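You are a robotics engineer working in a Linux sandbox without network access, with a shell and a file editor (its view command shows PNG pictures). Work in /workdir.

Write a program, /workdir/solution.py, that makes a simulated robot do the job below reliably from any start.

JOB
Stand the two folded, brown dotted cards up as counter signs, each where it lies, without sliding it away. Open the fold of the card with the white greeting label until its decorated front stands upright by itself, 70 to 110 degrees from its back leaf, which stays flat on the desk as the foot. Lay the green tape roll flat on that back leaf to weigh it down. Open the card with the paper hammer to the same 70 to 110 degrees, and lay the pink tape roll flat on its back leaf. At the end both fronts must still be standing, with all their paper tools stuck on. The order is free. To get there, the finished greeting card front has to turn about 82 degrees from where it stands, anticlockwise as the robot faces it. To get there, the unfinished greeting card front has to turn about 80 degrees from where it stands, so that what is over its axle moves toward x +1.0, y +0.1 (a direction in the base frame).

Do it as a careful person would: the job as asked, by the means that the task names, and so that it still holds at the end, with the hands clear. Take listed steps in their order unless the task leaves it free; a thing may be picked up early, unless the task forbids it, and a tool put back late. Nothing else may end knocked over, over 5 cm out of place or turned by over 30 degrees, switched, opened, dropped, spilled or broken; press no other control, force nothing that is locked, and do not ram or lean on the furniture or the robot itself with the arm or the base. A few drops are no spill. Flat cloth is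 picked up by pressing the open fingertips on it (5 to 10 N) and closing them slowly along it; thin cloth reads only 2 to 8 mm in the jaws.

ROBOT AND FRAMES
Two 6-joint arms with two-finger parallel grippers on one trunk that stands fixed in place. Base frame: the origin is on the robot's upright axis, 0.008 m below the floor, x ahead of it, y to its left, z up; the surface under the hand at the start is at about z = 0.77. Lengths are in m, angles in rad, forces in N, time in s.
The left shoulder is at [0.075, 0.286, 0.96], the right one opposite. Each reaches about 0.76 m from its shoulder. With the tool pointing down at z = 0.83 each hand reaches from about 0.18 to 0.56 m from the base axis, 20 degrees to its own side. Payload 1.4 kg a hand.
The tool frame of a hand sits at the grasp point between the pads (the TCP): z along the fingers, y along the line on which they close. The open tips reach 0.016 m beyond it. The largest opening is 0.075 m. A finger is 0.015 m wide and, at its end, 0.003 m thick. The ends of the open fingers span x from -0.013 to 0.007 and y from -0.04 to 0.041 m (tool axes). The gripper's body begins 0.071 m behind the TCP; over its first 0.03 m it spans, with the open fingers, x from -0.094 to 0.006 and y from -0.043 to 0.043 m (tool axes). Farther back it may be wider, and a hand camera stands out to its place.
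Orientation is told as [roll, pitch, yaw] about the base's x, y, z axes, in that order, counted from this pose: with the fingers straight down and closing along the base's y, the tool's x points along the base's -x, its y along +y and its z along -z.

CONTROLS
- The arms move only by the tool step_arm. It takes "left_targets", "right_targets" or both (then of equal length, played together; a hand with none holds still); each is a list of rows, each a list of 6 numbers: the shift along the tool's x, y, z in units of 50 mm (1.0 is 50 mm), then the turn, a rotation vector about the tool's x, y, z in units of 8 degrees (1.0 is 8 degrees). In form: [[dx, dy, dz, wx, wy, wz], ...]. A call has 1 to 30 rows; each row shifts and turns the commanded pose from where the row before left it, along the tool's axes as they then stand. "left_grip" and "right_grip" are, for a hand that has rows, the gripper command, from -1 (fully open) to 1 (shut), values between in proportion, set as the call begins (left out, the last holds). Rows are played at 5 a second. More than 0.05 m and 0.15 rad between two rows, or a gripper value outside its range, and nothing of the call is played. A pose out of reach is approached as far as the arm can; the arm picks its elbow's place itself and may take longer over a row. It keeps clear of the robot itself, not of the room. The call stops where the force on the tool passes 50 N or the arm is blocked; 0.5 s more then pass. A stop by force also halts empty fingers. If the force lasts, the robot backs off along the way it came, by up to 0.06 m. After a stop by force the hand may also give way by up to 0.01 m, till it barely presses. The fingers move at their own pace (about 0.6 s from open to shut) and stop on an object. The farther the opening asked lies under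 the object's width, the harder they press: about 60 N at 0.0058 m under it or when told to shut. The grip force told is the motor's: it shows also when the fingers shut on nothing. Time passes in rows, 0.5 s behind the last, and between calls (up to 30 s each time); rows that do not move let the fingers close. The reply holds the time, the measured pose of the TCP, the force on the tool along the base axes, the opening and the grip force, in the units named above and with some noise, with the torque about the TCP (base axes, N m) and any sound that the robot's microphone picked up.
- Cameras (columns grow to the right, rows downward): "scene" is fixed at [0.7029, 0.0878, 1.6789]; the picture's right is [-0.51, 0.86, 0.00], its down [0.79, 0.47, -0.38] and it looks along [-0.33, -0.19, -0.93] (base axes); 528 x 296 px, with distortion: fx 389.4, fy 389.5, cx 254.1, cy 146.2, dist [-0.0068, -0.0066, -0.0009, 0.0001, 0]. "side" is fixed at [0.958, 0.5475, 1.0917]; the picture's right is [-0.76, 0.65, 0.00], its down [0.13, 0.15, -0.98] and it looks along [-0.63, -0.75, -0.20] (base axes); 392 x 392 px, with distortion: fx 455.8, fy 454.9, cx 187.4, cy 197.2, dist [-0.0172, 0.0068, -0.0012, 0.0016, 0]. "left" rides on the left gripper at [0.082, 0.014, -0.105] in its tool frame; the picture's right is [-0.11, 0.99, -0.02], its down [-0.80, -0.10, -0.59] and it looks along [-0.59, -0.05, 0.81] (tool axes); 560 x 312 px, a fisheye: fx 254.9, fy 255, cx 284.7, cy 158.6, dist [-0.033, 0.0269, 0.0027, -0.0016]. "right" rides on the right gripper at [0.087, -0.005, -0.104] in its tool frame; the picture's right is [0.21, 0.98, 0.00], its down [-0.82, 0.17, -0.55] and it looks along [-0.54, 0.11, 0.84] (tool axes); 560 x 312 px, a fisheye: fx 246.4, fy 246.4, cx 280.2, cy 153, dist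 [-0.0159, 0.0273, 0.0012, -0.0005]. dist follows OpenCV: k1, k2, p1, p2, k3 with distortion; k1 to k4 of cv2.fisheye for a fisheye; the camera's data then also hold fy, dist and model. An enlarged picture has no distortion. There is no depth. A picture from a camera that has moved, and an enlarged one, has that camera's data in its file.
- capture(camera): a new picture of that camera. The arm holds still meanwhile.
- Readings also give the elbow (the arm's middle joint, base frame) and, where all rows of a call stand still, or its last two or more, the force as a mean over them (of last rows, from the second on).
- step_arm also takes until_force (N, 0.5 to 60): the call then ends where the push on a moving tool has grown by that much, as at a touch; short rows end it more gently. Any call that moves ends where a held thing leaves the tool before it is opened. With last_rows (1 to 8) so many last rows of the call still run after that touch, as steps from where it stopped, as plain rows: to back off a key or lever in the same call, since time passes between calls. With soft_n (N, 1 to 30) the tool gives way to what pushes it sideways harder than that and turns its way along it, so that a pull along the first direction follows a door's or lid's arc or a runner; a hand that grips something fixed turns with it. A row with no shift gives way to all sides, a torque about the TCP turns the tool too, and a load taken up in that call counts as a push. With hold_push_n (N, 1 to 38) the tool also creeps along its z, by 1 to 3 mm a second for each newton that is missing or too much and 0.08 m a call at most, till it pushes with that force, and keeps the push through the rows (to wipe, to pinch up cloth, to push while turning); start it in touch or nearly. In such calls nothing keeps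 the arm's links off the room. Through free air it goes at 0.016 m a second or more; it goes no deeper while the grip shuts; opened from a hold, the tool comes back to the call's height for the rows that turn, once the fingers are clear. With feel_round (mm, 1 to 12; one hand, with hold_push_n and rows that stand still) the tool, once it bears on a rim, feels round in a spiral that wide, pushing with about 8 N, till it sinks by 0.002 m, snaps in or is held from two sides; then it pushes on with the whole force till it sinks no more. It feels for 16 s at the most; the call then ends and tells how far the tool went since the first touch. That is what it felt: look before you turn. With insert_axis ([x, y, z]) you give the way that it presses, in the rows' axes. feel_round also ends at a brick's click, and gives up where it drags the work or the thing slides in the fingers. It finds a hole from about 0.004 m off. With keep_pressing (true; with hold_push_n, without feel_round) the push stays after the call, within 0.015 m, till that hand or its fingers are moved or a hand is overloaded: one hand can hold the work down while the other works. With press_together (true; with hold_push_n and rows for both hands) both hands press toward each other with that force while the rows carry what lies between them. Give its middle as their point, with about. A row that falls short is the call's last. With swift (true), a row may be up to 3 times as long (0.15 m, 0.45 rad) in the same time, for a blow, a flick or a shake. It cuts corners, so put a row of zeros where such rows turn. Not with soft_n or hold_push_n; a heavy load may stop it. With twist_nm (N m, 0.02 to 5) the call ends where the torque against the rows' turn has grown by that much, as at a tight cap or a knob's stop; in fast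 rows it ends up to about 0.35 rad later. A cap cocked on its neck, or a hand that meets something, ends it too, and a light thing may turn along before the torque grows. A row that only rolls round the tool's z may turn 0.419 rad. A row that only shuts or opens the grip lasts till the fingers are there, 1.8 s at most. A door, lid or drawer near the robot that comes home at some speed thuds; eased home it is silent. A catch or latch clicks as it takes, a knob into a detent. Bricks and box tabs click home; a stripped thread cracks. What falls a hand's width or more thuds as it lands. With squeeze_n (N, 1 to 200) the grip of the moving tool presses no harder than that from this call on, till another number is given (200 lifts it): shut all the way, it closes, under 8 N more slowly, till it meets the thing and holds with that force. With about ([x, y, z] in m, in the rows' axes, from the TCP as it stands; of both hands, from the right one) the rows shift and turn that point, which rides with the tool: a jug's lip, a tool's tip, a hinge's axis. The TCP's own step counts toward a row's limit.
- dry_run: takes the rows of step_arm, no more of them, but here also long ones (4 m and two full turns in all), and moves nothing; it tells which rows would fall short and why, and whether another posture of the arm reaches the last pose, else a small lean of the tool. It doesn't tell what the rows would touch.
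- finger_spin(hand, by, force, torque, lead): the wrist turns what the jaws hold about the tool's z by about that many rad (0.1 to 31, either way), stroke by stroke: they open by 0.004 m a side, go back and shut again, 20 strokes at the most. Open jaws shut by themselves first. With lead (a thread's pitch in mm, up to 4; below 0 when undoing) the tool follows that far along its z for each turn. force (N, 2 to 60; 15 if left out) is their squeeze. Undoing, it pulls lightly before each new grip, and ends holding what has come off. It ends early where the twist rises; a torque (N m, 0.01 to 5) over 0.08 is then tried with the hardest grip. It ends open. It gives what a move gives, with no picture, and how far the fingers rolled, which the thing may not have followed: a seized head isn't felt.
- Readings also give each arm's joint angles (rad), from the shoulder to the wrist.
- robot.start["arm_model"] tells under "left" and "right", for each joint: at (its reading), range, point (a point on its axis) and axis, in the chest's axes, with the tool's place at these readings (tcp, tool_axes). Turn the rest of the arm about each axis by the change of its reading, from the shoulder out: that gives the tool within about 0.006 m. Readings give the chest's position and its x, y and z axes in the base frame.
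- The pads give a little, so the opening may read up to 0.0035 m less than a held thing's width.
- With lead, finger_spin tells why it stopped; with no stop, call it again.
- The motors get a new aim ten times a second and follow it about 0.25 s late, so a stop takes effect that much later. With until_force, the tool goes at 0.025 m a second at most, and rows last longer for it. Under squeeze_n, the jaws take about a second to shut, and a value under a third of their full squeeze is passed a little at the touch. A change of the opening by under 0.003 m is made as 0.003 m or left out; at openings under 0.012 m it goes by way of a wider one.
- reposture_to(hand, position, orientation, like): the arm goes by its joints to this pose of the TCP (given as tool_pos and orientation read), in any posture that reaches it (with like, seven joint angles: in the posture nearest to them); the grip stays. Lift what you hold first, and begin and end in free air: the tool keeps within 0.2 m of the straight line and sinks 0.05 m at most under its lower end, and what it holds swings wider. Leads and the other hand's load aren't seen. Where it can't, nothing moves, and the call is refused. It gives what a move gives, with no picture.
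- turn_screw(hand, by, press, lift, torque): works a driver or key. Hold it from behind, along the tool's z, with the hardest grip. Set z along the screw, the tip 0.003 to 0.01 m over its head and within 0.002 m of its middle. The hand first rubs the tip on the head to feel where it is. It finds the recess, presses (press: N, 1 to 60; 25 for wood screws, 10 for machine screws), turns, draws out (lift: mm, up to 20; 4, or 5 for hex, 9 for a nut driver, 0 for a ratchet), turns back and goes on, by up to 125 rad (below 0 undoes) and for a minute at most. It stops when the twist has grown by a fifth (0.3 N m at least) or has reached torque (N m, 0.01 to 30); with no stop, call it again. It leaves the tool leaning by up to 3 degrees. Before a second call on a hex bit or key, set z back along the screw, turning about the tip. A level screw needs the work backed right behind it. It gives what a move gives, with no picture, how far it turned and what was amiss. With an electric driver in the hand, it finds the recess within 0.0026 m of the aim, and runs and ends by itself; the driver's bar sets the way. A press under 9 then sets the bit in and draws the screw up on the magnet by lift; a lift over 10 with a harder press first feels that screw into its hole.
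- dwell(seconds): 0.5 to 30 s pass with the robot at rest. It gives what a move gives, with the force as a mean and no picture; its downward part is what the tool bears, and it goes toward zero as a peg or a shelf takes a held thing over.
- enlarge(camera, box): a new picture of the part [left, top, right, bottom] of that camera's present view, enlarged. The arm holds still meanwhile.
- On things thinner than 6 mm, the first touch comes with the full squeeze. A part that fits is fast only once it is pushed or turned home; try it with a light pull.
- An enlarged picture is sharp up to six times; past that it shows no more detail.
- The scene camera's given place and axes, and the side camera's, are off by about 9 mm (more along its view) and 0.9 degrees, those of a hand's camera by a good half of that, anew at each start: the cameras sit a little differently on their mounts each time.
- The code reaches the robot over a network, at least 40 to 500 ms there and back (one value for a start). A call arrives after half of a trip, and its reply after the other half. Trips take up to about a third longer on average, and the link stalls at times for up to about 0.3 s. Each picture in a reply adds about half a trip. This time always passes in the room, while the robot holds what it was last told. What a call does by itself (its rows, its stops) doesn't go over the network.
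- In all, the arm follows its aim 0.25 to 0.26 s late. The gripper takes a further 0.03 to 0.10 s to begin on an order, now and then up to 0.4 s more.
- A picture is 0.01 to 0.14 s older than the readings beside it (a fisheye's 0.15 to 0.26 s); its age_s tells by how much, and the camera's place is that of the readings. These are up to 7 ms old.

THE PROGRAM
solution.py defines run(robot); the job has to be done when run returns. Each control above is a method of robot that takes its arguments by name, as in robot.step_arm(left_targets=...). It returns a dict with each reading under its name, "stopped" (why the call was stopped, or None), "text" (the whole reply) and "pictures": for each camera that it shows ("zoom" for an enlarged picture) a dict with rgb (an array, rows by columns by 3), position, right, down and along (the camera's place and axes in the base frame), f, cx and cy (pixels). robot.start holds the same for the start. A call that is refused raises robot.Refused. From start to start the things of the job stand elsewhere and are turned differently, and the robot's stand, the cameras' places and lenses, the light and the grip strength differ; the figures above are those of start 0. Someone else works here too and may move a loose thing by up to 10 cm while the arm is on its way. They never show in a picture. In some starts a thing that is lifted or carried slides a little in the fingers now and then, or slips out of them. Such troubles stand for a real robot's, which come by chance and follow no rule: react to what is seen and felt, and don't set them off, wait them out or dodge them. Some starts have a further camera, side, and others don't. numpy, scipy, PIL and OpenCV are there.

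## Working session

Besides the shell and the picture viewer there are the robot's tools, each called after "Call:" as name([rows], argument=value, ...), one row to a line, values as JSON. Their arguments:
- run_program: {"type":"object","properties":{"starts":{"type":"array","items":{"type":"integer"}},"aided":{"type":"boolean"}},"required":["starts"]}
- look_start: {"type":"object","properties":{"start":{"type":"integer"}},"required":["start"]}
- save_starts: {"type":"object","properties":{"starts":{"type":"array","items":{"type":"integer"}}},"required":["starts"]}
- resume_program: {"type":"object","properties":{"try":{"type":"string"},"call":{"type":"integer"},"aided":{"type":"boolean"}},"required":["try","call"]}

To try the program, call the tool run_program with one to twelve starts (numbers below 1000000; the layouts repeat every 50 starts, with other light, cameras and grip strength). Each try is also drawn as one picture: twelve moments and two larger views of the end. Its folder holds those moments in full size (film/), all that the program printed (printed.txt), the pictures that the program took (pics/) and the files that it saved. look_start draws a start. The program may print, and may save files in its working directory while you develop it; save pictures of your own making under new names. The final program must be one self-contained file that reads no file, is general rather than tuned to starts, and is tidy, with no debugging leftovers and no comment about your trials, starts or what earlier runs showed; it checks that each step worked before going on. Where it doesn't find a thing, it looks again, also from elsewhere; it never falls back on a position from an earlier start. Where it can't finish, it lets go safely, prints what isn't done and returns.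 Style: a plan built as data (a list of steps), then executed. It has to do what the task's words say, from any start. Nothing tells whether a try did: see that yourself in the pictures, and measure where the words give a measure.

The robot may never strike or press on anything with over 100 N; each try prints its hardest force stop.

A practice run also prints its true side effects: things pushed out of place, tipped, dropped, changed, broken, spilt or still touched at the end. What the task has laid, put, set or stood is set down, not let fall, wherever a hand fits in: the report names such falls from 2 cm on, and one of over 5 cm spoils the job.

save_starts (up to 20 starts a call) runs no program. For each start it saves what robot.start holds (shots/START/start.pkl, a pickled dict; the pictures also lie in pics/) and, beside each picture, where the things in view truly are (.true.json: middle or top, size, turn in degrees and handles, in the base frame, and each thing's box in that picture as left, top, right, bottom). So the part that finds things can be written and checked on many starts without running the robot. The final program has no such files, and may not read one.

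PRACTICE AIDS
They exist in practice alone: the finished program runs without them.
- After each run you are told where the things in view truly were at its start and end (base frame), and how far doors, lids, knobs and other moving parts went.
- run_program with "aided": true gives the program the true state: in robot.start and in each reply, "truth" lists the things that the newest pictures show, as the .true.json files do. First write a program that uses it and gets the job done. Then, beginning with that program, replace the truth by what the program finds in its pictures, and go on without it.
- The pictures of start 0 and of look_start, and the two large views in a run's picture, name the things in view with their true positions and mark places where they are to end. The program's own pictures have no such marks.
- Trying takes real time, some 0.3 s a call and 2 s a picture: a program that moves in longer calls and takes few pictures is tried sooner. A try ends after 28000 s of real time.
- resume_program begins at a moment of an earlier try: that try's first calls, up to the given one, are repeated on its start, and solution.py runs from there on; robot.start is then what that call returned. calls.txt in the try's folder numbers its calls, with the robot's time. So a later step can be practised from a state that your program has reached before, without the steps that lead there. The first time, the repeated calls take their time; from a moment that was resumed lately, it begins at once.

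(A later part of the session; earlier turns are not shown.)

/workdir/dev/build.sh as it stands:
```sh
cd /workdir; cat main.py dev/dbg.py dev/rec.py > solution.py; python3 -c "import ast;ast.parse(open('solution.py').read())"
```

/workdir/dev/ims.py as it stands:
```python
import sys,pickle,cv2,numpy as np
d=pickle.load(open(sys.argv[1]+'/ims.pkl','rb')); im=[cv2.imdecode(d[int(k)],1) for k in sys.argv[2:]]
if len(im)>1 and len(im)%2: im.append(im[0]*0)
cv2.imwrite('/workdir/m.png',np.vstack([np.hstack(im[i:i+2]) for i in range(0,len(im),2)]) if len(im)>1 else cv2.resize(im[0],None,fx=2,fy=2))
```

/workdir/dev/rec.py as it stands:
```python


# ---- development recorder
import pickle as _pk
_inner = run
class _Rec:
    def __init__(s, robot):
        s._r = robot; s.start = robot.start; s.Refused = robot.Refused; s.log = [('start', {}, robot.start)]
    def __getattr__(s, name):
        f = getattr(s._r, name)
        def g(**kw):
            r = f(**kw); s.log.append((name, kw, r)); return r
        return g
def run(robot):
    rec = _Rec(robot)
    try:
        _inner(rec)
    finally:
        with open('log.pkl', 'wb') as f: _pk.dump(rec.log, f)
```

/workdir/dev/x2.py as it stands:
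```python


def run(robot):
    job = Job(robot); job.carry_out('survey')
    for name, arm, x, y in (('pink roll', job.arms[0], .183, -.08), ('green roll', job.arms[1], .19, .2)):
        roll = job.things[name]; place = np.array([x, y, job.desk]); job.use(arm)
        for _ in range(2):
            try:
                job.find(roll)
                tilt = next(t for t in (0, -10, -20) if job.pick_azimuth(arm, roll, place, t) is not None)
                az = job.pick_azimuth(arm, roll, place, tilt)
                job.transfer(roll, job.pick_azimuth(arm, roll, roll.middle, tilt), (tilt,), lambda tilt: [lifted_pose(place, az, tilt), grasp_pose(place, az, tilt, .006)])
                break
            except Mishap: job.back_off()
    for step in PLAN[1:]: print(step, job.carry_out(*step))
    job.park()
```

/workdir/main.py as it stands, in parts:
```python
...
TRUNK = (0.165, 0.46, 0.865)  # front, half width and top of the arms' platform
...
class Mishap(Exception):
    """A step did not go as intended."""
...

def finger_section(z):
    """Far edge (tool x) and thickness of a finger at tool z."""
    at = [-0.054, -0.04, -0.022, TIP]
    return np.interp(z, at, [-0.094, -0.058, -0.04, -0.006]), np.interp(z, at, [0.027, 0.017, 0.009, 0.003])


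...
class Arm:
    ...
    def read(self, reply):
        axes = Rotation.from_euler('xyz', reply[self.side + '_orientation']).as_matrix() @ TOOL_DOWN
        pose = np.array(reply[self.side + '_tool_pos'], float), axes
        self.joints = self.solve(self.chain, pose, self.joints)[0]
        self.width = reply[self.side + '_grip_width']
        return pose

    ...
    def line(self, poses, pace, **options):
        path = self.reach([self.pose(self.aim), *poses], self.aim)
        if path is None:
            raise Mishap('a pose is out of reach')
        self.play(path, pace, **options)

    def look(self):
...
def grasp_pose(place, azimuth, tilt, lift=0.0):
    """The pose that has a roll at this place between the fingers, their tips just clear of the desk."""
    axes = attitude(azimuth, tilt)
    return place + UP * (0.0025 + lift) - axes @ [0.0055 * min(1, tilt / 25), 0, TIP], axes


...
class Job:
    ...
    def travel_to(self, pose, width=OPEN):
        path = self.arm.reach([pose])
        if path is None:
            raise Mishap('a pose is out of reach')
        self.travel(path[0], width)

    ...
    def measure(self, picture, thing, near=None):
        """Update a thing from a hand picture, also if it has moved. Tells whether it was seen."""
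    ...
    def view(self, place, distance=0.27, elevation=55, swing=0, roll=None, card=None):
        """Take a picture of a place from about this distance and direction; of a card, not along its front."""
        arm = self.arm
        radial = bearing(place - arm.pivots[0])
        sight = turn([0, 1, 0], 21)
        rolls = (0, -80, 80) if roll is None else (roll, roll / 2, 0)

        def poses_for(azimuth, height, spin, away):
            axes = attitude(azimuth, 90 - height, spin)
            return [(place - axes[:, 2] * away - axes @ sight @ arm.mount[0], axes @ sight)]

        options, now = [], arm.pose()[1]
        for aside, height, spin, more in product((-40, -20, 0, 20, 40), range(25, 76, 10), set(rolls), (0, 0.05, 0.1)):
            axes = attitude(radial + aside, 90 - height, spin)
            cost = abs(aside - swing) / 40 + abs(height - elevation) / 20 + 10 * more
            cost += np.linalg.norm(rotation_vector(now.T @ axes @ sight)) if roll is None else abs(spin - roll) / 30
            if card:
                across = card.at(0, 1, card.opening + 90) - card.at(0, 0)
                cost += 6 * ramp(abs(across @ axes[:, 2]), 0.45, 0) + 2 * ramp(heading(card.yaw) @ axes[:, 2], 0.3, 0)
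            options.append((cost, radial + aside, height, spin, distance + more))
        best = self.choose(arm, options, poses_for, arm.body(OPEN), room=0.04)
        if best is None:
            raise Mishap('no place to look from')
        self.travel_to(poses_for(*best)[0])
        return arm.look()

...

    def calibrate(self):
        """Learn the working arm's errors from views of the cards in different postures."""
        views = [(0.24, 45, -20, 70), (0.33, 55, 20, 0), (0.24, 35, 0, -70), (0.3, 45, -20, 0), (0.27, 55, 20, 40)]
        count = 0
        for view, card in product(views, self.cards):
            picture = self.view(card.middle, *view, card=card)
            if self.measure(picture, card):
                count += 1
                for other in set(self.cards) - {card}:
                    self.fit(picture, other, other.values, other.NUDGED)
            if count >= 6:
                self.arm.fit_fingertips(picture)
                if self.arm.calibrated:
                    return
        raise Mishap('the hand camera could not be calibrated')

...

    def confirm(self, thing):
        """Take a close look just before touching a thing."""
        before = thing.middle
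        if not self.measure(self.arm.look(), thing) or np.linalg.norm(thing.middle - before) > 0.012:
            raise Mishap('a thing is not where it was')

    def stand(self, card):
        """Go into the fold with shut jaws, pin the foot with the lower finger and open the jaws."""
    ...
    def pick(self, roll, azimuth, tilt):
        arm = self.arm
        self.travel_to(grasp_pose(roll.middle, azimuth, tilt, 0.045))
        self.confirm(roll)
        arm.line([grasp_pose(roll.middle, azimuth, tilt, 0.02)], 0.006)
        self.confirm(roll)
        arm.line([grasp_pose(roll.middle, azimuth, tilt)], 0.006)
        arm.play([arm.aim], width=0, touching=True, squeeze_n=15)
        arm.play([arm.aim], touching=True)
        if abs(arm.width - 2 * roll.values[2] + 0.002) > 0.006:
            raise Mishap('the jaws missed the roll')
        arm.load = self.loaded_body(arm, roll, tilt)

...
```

```bash
cd /workdir && grep -nE "roll|choose (plan|pick)|tips|!!" runs/013_start13/dbg.txt | grep -v None | cut -c1-170 | head -50; python3 - <<'E'
import re
n=[int(re.search(r'#(\d+)',l)[1]) for l in open('runs/013_start13/dbg.txt') if 'roll False' in l]
print(n)
import os; os.system('python3 dev/ims.py runs/013_start13 %d %d %d %d'%(n[0]-2,n[0],n[-1]-2,n[-1]))
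E
```

```text
11:  tips True [ 6.   3.8 -3.5] -> [ 5.9  4.7 -0.5] off [-0.   0.4 -1.   2.5 -0.6  1.8]
12:  #19 see green roll True ['1.00/36/0'] [297.3 120.9  21.9  14.8] | true [300. 114. 759.] tilt 0 desk 754.1
13:  #21 see pink roll True ['1.00/36/0'] [ 270.5 -156.1   21.9   14.9] | true [ 272. -162.  759.] tilt 0 desk 754.0
14:  #23 see pink roll True ['1.00/36/0'] [ 269.9 -155.6   21.9   14.7] | true [ 272. -162.  759.] tilt 0 desk 754.0
15:  choose pick_azimuth right [0.823] gap 9.7 leeway 0.70 elbow 2.29
16:  choose pick_azimuth right [0.823] gap 9.7 leeway 0.70 elbow 2.29
17:  choose pick_azimuth right [34.544] gap 22.7 leeway 0.79 elbow 2.20
19:  #25 see pink roll True ['1.00/36/0'] [ 270.7 -155.6   22.    14.5] | true [ 272. -162.  759.] tilt 0 desk 754.4
21:  #27 see pink roll True ['1.00/36/1'] [ 271.  -156.1   22.    14.4] | true [ 272. -162.  759.] tilt 0 desk 754.2
39:  tips True [-3.5 -0.3 -2.7] -> [-3.7  0.8 -6. ] off [-0.   0.7 -0.2  1.5 -0.9  3.4]
40:  #53 see green roll True ['1.00/36/1'] [297.1 120.9  21.9  14.6] | true [300. 114. 759.] tilt 0 desk 754.5
41:  choose pick_azimuth left [-7.522] gap 10.6 leeway 0.43 elbow 2.55
42:  choose pick_azimuth left [-7.522] gap 10.6 leeway 0.43 elbow 2.55
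43:  choose pick_azimuth left [-37.033] gap 56.4 leeway 0.82 elbow 1.95
45:  #55 see green roll True ['x36', 'x36', 'x36', '1.00/36/4'] [332.1 210.8  21.8  14.4] | true [336. 207. 759.] tilt 0 desk 754.4
46:!! a thing is not where it was
49:  #59 see green roll True ['1.00/36/3'] [332.2 214.   22.   14.3] | true [336. 207. 759.] tilt 0 desk 754.0
50:  choose pick_azimuth left [-7.522] gap 10.6 leeway 0.43 elbow 2.55
51:  choose pick_azimuth left [-7.522] gap 10.6 leeway 0.43 elbow 2.55
52:  choose pick_azimuth left [-17.512] gap 52.6 leeway 0.85 elbow 2.02
54:  #61 see green roll True ['1.00/36/0'] [332.5 213.6  22.   14.3] | true [336. 207. 759.] tilt 0 desk 754.0
56:  #63 see green roll True ['1.00/36/0'] [332.6 213.4  22.   14.3] | true [336. 207. 759.] tilt 0 desk 754.0
122:  #134 see green roll True ['1.00/36/1'] [187.6 202.8  22.   14.4] | true [193. 195. 759.] tilt 0 desk 753.7
124:  choose plan_transfer right [45.0, 0.0, 0.057, -15.0] gap 28.3 leeway 0.69 elbow 0.72
126:  choose plan_transfer right [49.0, 0.0, 0.057, -15.0] gap 19.4 leeway 0.86 elbow 0.91
128:  choose plan_transfer right [40.0, 0.0, 0.067, -30.0] gap 19.3 leeway 0.72 elbow 0.75
130:  choose plan_transfer right [32.0, 0.04, 0.077, -15.0] gap 23.9 leeway 0.61 elbow 0.64
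132:  choose plan_transfer left [45.0, 0.0, 0.057, -30.0] gap 18.9 leeway 0.39 elbow 1.36
134:  choose plan_transfer left [40.0, 0.0, 0.057, -15.0] gap 19.8 leeway 0.14 elbow 0.99
136:  choose plan_transfer left [49.0, 0.0, 0.057, -30.0] gap 24.4 leeway 0.34 elbow 1.33
138:  choose plan_transfer left [32.0, 0.0, 0.077, -15.0] gap 22.3 leeway 0.19 elbow 0.99
141:  choose plan_transfer right [20.0, 0.33, 0.12] gap 68.6 leeway 0.98 elbow 1.35
143:  choose plan_transfer right [10.0, 0.33, 0.12] gap 67.7 leeway 0.62 elbow 0.98
145:  choose plan_transfer right [35.0, 0.33, 0.12] gap 55.6 leeway 1.26 elbow 1.78
147:  choose plan_transfer right [45.0, 0.33, 0.12] gap 29.9 leeway 1.04 elbow 2.00
149:  choose plan_transfer right [0.0, 0.33, 0.085] gap 72.8 leeway 0.37 elbow 0.82
151:  choose plan_transfer right [-10.0, 0.33, 0.015] gap 60.3 leeway 0.31 elbow 1.01
153:  choose plan_transfer right [-20.0, 0.33, -0.055] gap 47.1 leeway 0.24 elbow 1.14
155:  choose plan_transfer left [20.0, 0.33, 0.12] gap 44.3 leeway 0.78 elbow 2.25
157:  choose plan_transfer left [10.0, 0.33, 0.12] gap 62.5 leeway 0.99 elbow 2.05
159:  choose plan_transfer left [35.0, 0.33, 0.12] gap 27.8 leeway 0.49 elbow 2.54
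161:  choose plan_transfer left [0.0, 0.33, 0.12] gap 72.8 leeway 0.83 elbow 1.84
162:  choose pick_azimuth left [-7.247] gap 8.5 leeway 0.42 elbow 2.56
166:  #138 see green roll False ['x36', 'x36'] [187.6 202.8  22.   14.4] | true [193. 195. 759.] tilt 0 desk 753.7
167:!! a thing is not where it was
171:  #144 see green roll True ['0.97/36/2'] [188.5 201.2  22.   14.3] | true [193. 195. 759.] tilt 0 desk 753.2
173:  choose plan_transfer right [45.0, 0.0, 0.057, -15.0] gap 29.3 leeway 0.69 elbow 0.72
175:  choose plan_transfer right [49.0, 0.0, 0.057, -15.0] gap 19.4 leeway 0.85 elbow 0.91
177:  choose plan_transfer right [40.0, 0.0, 0.067, -30.0] gap 20.3 leeway 0.71 elbow 0.75
179:  choose plan_transfer right [32.0, 0.02, 0.077, -30.0] gap 15.9 leeway 0.47 elbow 0.50
[138, 146, 154, 162, 170, 178, 186, 199, 207, 215, 223, 229, 231, 235, 241, 243, 247, 255]Traceback (most recent call last):
  File "/workdir/dev/ims.py", line 2, in <module>
    d=pickle.load(open(sys.argv[1]+'/ims.pkl','rb')); im=[cv2.imdecode(d[int(k)],1) for k in sys.argv[2:]]
                                                                       ~^^^^^^^^
KeyError: 136
```

View /workdir/m.png

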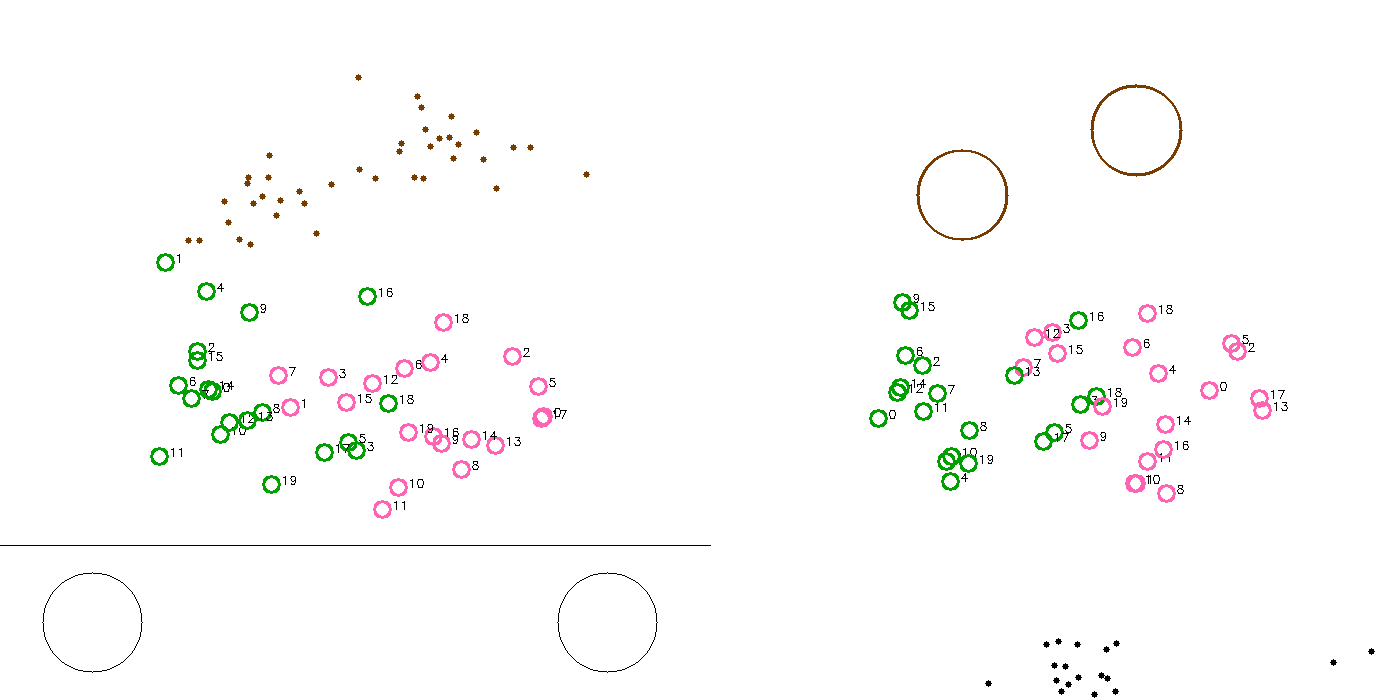

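```bash
cd /workdir && python3 dev/ims.py runs/013_start13 134 138 199 229; grep -E "see pink" runs/013_start13/dbg.txt | tail -18 | cut -c1-130
```

```text
  #199 see pink roll False ['x36', 'x36'] [185.4 -83.3  22.1  14.5] | true [188. -88. 759.] tilt 0 desk 752.6
  #205 see pink roll True ['0.72/36/0'] [184.6 -83.   22.1  14.5] | true [188. -88. 759.] tilt 0 desk 752.6
  #207 see pink roll False ['x36', 'x36'] [184.6 -83.   22.1  14.5] | true [188. -88. 759.] tilt 0 desk 752.6
  #213 see pink roll True ['0.72/36/0'] [184.5 -82.9  22.1  14.5] | true [188. -88. 759.] tilt 0 desk 752.7
  #215 see pink roll False ['x36', 'x36'] [184.5 -82.9  22.1  14.5] | true [188. -88. 759.] tilt 0 desk 752.7
  #221 see pink roll True ['0.75/36/0'] [184.3 -82.9  22.1  14.5] | true [188. -88. 759.] tilt 0 desk 752.7
  #223 see pink roll False ['x36', 'x36'] [184.3 -82.9  22.1  14.5] | true [188. -88. 759.] tilt 0 desk 752.7
  #229 see pink roll False ['0.69/36/0', '0.69/36/0', '0.69/36/0', '0.69/36/0'] [184.3 -82.9  22.1  14.5] | true [188. -88. 759.] 
  #231 see pink roll False ['x36', 'x36'] [184.3 -82.9  22.1  14.5] | true [188. -88. 759.] tilt 0 desk 752.7
  #233 see pink roll True ['0.94/36/0'] [184.6 -82.9  22.1  14.4] | true [188. -88. 759.] tilt 0 desk 752.7
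  #235 see pink roll False ['x36', 'x36'] [184.6 -82.9  22.1  14.4] | true [188. -88. 759.] tilt 0 desk 752.7
  #241 see pink roll False ['0.69/36/0', '0.69/36/0', '0.69/36/0', '0.69/36/0'] [184.6 -82.9  22.1  14.4] | true [188. -88. 759.] 
  #243 see pink roll False ['x36', 'x36'] [184.6 -82.9  22.1  14.4] | true [188. -88. 759.] tilt 0 desk 752.7
  #245 see pink roll True ['0.92/36/0'] [184.6 -82.9  22.1  14.5] | true [188. -88. 759.] tilt 0 desk 752.7
  #247 see pink roll False ['x36', 'x36'] [184.6 -82.9  22.1  14.5] | true [188. -88. 759.] tilt 0 desk 752.7
  #253 see pink roll True ['0.78/36/0'] [184.4 -83.1  22.   14.5] | true [188. -88. 759.] tilt 0 desk 752.7
  #255 see pink roll False ['x36', 'x36'] [184.4 -83.1  22.   14.5] | true [188. -88. 759.] tilt 0 desk 752.7
  #261 see pink roll True ['0.78/36/0'] [184.3 -83.2  22.   14.5] | true [188. -88. 759.] tilt 0 desk 752.7
```

View /workdir/m.png

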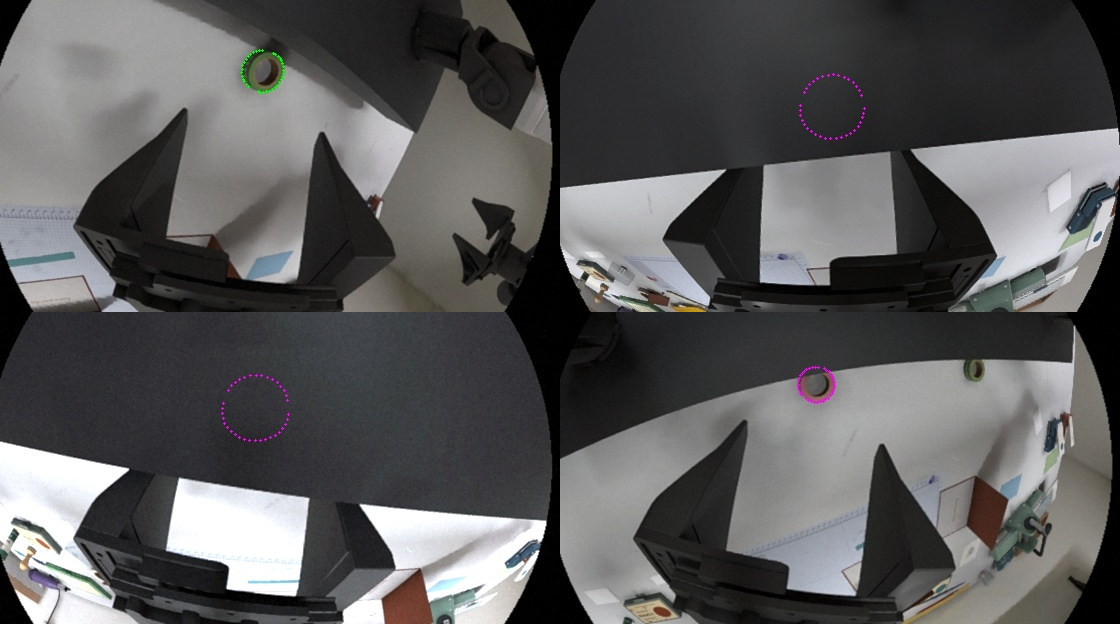

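```bash
cd /workdir && python3 - <<'E'
s=open('main.py').read()
def rep(a,b):
    global s
    assert s.count(a)==1,(s.count(a),a); s=s.replace(a,b)
rep('''def finger_section(z):''','''def behind_platform(eye, place):
    """Whether the arms' platform hides part of a roll at this place."""
    sight = np.linspace(place - [0.025, 0, 0], eye, 60)
    return eye[0] < TRUNK[0] and (np.abs(sight) < TRUNK).all(1).any()


def finger_section(z):''')
rep('range(25, 76, 10), set(rolls)','range(25, 86, 10), set(rolls)')
rep('''            if card:
                across =''','''            cost += 6 * behind_platform(place - axes[:, 2] * (distance + more), place)
            if card:
                across =''')
rep('''    def confirm(self, thing):
        """Take a close look just before touching a thing."""
        before = thing.middle
        if not self.measure(self.arm.look(), thing) or np.linalg.norm(thing.middle - before) > 0.012:
            raise Mishap('a thing is not where it was')

''','')
rep('''    def calibrate(self):''','''    def confirm(self, thing, picture=None):
        """Take a last look just before touching a thing."""
        before = thing.middle
        if not self.measure(picture or self.arm.look(), thing) or np.linalg.norm(thing.middle - before) > 0.012:
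            raise Mishap('a thing is not where it was')

    def calibrate(self):''')
rep('''        self.travel_to(grasp_pose(roll.middle, azimuth, tilt, 0.045))
        self.confirm(roll)
        arm.line([grasp_pose(roll.middle, azimuth, tilt, 0.02)], 0.006)
        self.confirm(roll)
        arm.line([grasp_pose(roll.middle, azimuth, tilt)], 0.006)
''','''        position, axes = grasp_pose(roll.middle, azimuth, tilt, 0.02)
        hidden = behind_platform(position + axes @ arm.mount[0], roll.middle)
        if hidden:
            self.confirm(roll, self.view(roll.middle, 0.2, 75))
        self.travel_to(grasp_pose(roll.middle, azimuth, tilt, 0.045))
        for lift in (0.02, 0):
            if not hidden:
                self.confirm(roll)
            arm.line([grasp_pose(roll.middle, azimuth, tilt, lift)], 0.006)
''')
open('main.py','w').write(s)
E
cat main.py dev/x2.py dev/dbg.py dev/rec.py > solution.py
```

```text
(no output)
```

Call:
run_program(starts=[13], aided=true)

```text
start 13: the program ran to its end; ended at 452 s after 213 calls; force stops 0; side effects: none; picture: runs/014_start13/film.png
truly, at the start (base frame, m): finished greeting card front middle [0.499, 0.181, 0.759], turned to 7.8 degrees (shut 0.0, open 120.0); green paper tape roll middle [0.3, 0.114, 0.759], turned -85.0 degrees; finished greeting card middle [0.499, 0.18, 0.752], turned 2.0 degrees; unfinished greeting card front middle [0.579, -0.01, 0.761], turned to 10.0 degrees (shut 0.0, open 120.0); pink paper tape roll middle [0.272, -0.162, 0.759], turned -158.0 degrees; unfinished greeting card middle [0.578, -0.01, 0.752], turned -75.0 degrees; white tag scrap middle [0.34, 0.497, 0.751], turned -56.0 degrees; circle punch lever middle [0.394, 0.601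, 0.796], turned to -0.0 degrees (shut 0.0, open 18.0); circle punch middle [0.395, 0.602, 0.769], turned -84.0 degrees; paper spirit level middle [0.482, -0.011, 0.752], turned -74.0 degrees; tag hole punch lever middle [0.384, 0.691, 0.796], turned to -0.0 degrees (shut 0.0, open 18.0); tag hole punch middle [0.385, 0.691, 0.769], turned -84.0 degrees; grey paper spanner middle [0.548, 0.029, 0.766], turned -75.0 degrees; red paper screwdriver middle [0.569, -0.012, 0.764], turned -75.0 degrees; long-nosed paper pliers middle [0.446, 0.177, 0.76], turned 2.0 degrees; blue card panel middle [0.527, 0.41, 0.751], turned -88.0 degrees
truly, at the end (base frame, m): finished greeting card front middle [0.496, 0.232, 0.804], turned to 88.8 degrees (shut 0.0, open 120.0); green paper tape roll middle [0.502, 0.176, 0.759], turned -76.0 degrees; finished greeting card middle [0.499, 0.181, 0.752], turned 3.0 degrees; unfinished greeting card front middle [0.631, 0.004, 0.804], turned to 88.3 degrees (shut 0.0, open 120.0); pink paper tape roll middle [0.58, -0.011, 0.759], turned -173.0 degrees; unfinished greeting card middle [0.581, -0.009, 0.752], turned -75.0 degrees; white tag scrap middle [0.34, 0.497, 0.751], turned -56.0 degrees; circle punch lever middle [0.394, 0.601, 0.796], turned to -0.0 degrees (shut 0.0, open 18.0); circle punch middle [0.395, 0.602, 0.769], turned -84.0 degrees; tag hole punch lever middle [0.384, 0.691, 0.796], turned to -0.0 degrees (shut 0.0, open 18.0); tag hole punch middle [0.385, 0.691, 0.769], turned -84.0 degrees; narrow white card scrap middle [0.448, -0.414, 0.751], turned -81.0 degrees; copper ink pad lid middle [0.535, -0.525, 0.766], turned to -0.0 degrees (shut 0.0, open 178.0); happy birthday stamp block middle [0.502, -0.352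, 0.765], turned -57.0 degrees; long-nosed paper pliers middle [0.444, 0.23, 0.806], turned 3.0 degrees; wide white card scrap middle [0.484, -0.651, 0.751], turned -88.0 degrees
truly, parts that move: finished greeting card front turns from 0 (shut) to 120 (open) degrees: 7.8 at the start, 7.8 to 91.2 on the way, 88.8 at the end; unfinished greeting card front turns from 0 (shut) to 120 (open) degrees: 10 at the start, 10 to 88.7 on the way, 88.3 at the end; circle punch lever turns from 0 (shut) to 18 (open) degrees: -0 at the start, -0 to -0 on the way, -0 at the end; tag hole punch lever turns from 0 (shut) to 18 (open) degrees: -0 at the start, -0 to -0 on the way, -0 at the end; copper ink pad lid turns from 0 (shut) to 178 (open) degrees: -0 at the start, -0 to -0 on the way, -0 at the end; press crank turns from 0 (shut) to 360 (open) degrees: 0 at the start, 0 to 0 on the way, 0 at the end
('stand', 'hammer card') True
('stand', 'label card') True
('weigh', 'label card', 'green roll') True
('weigh', 'hammer card', 'pink roll') True
```

```bash
cd /workdir && cp main.py dev/main_v4.py && sh dev/build.sh
```

```text
(no output)
```

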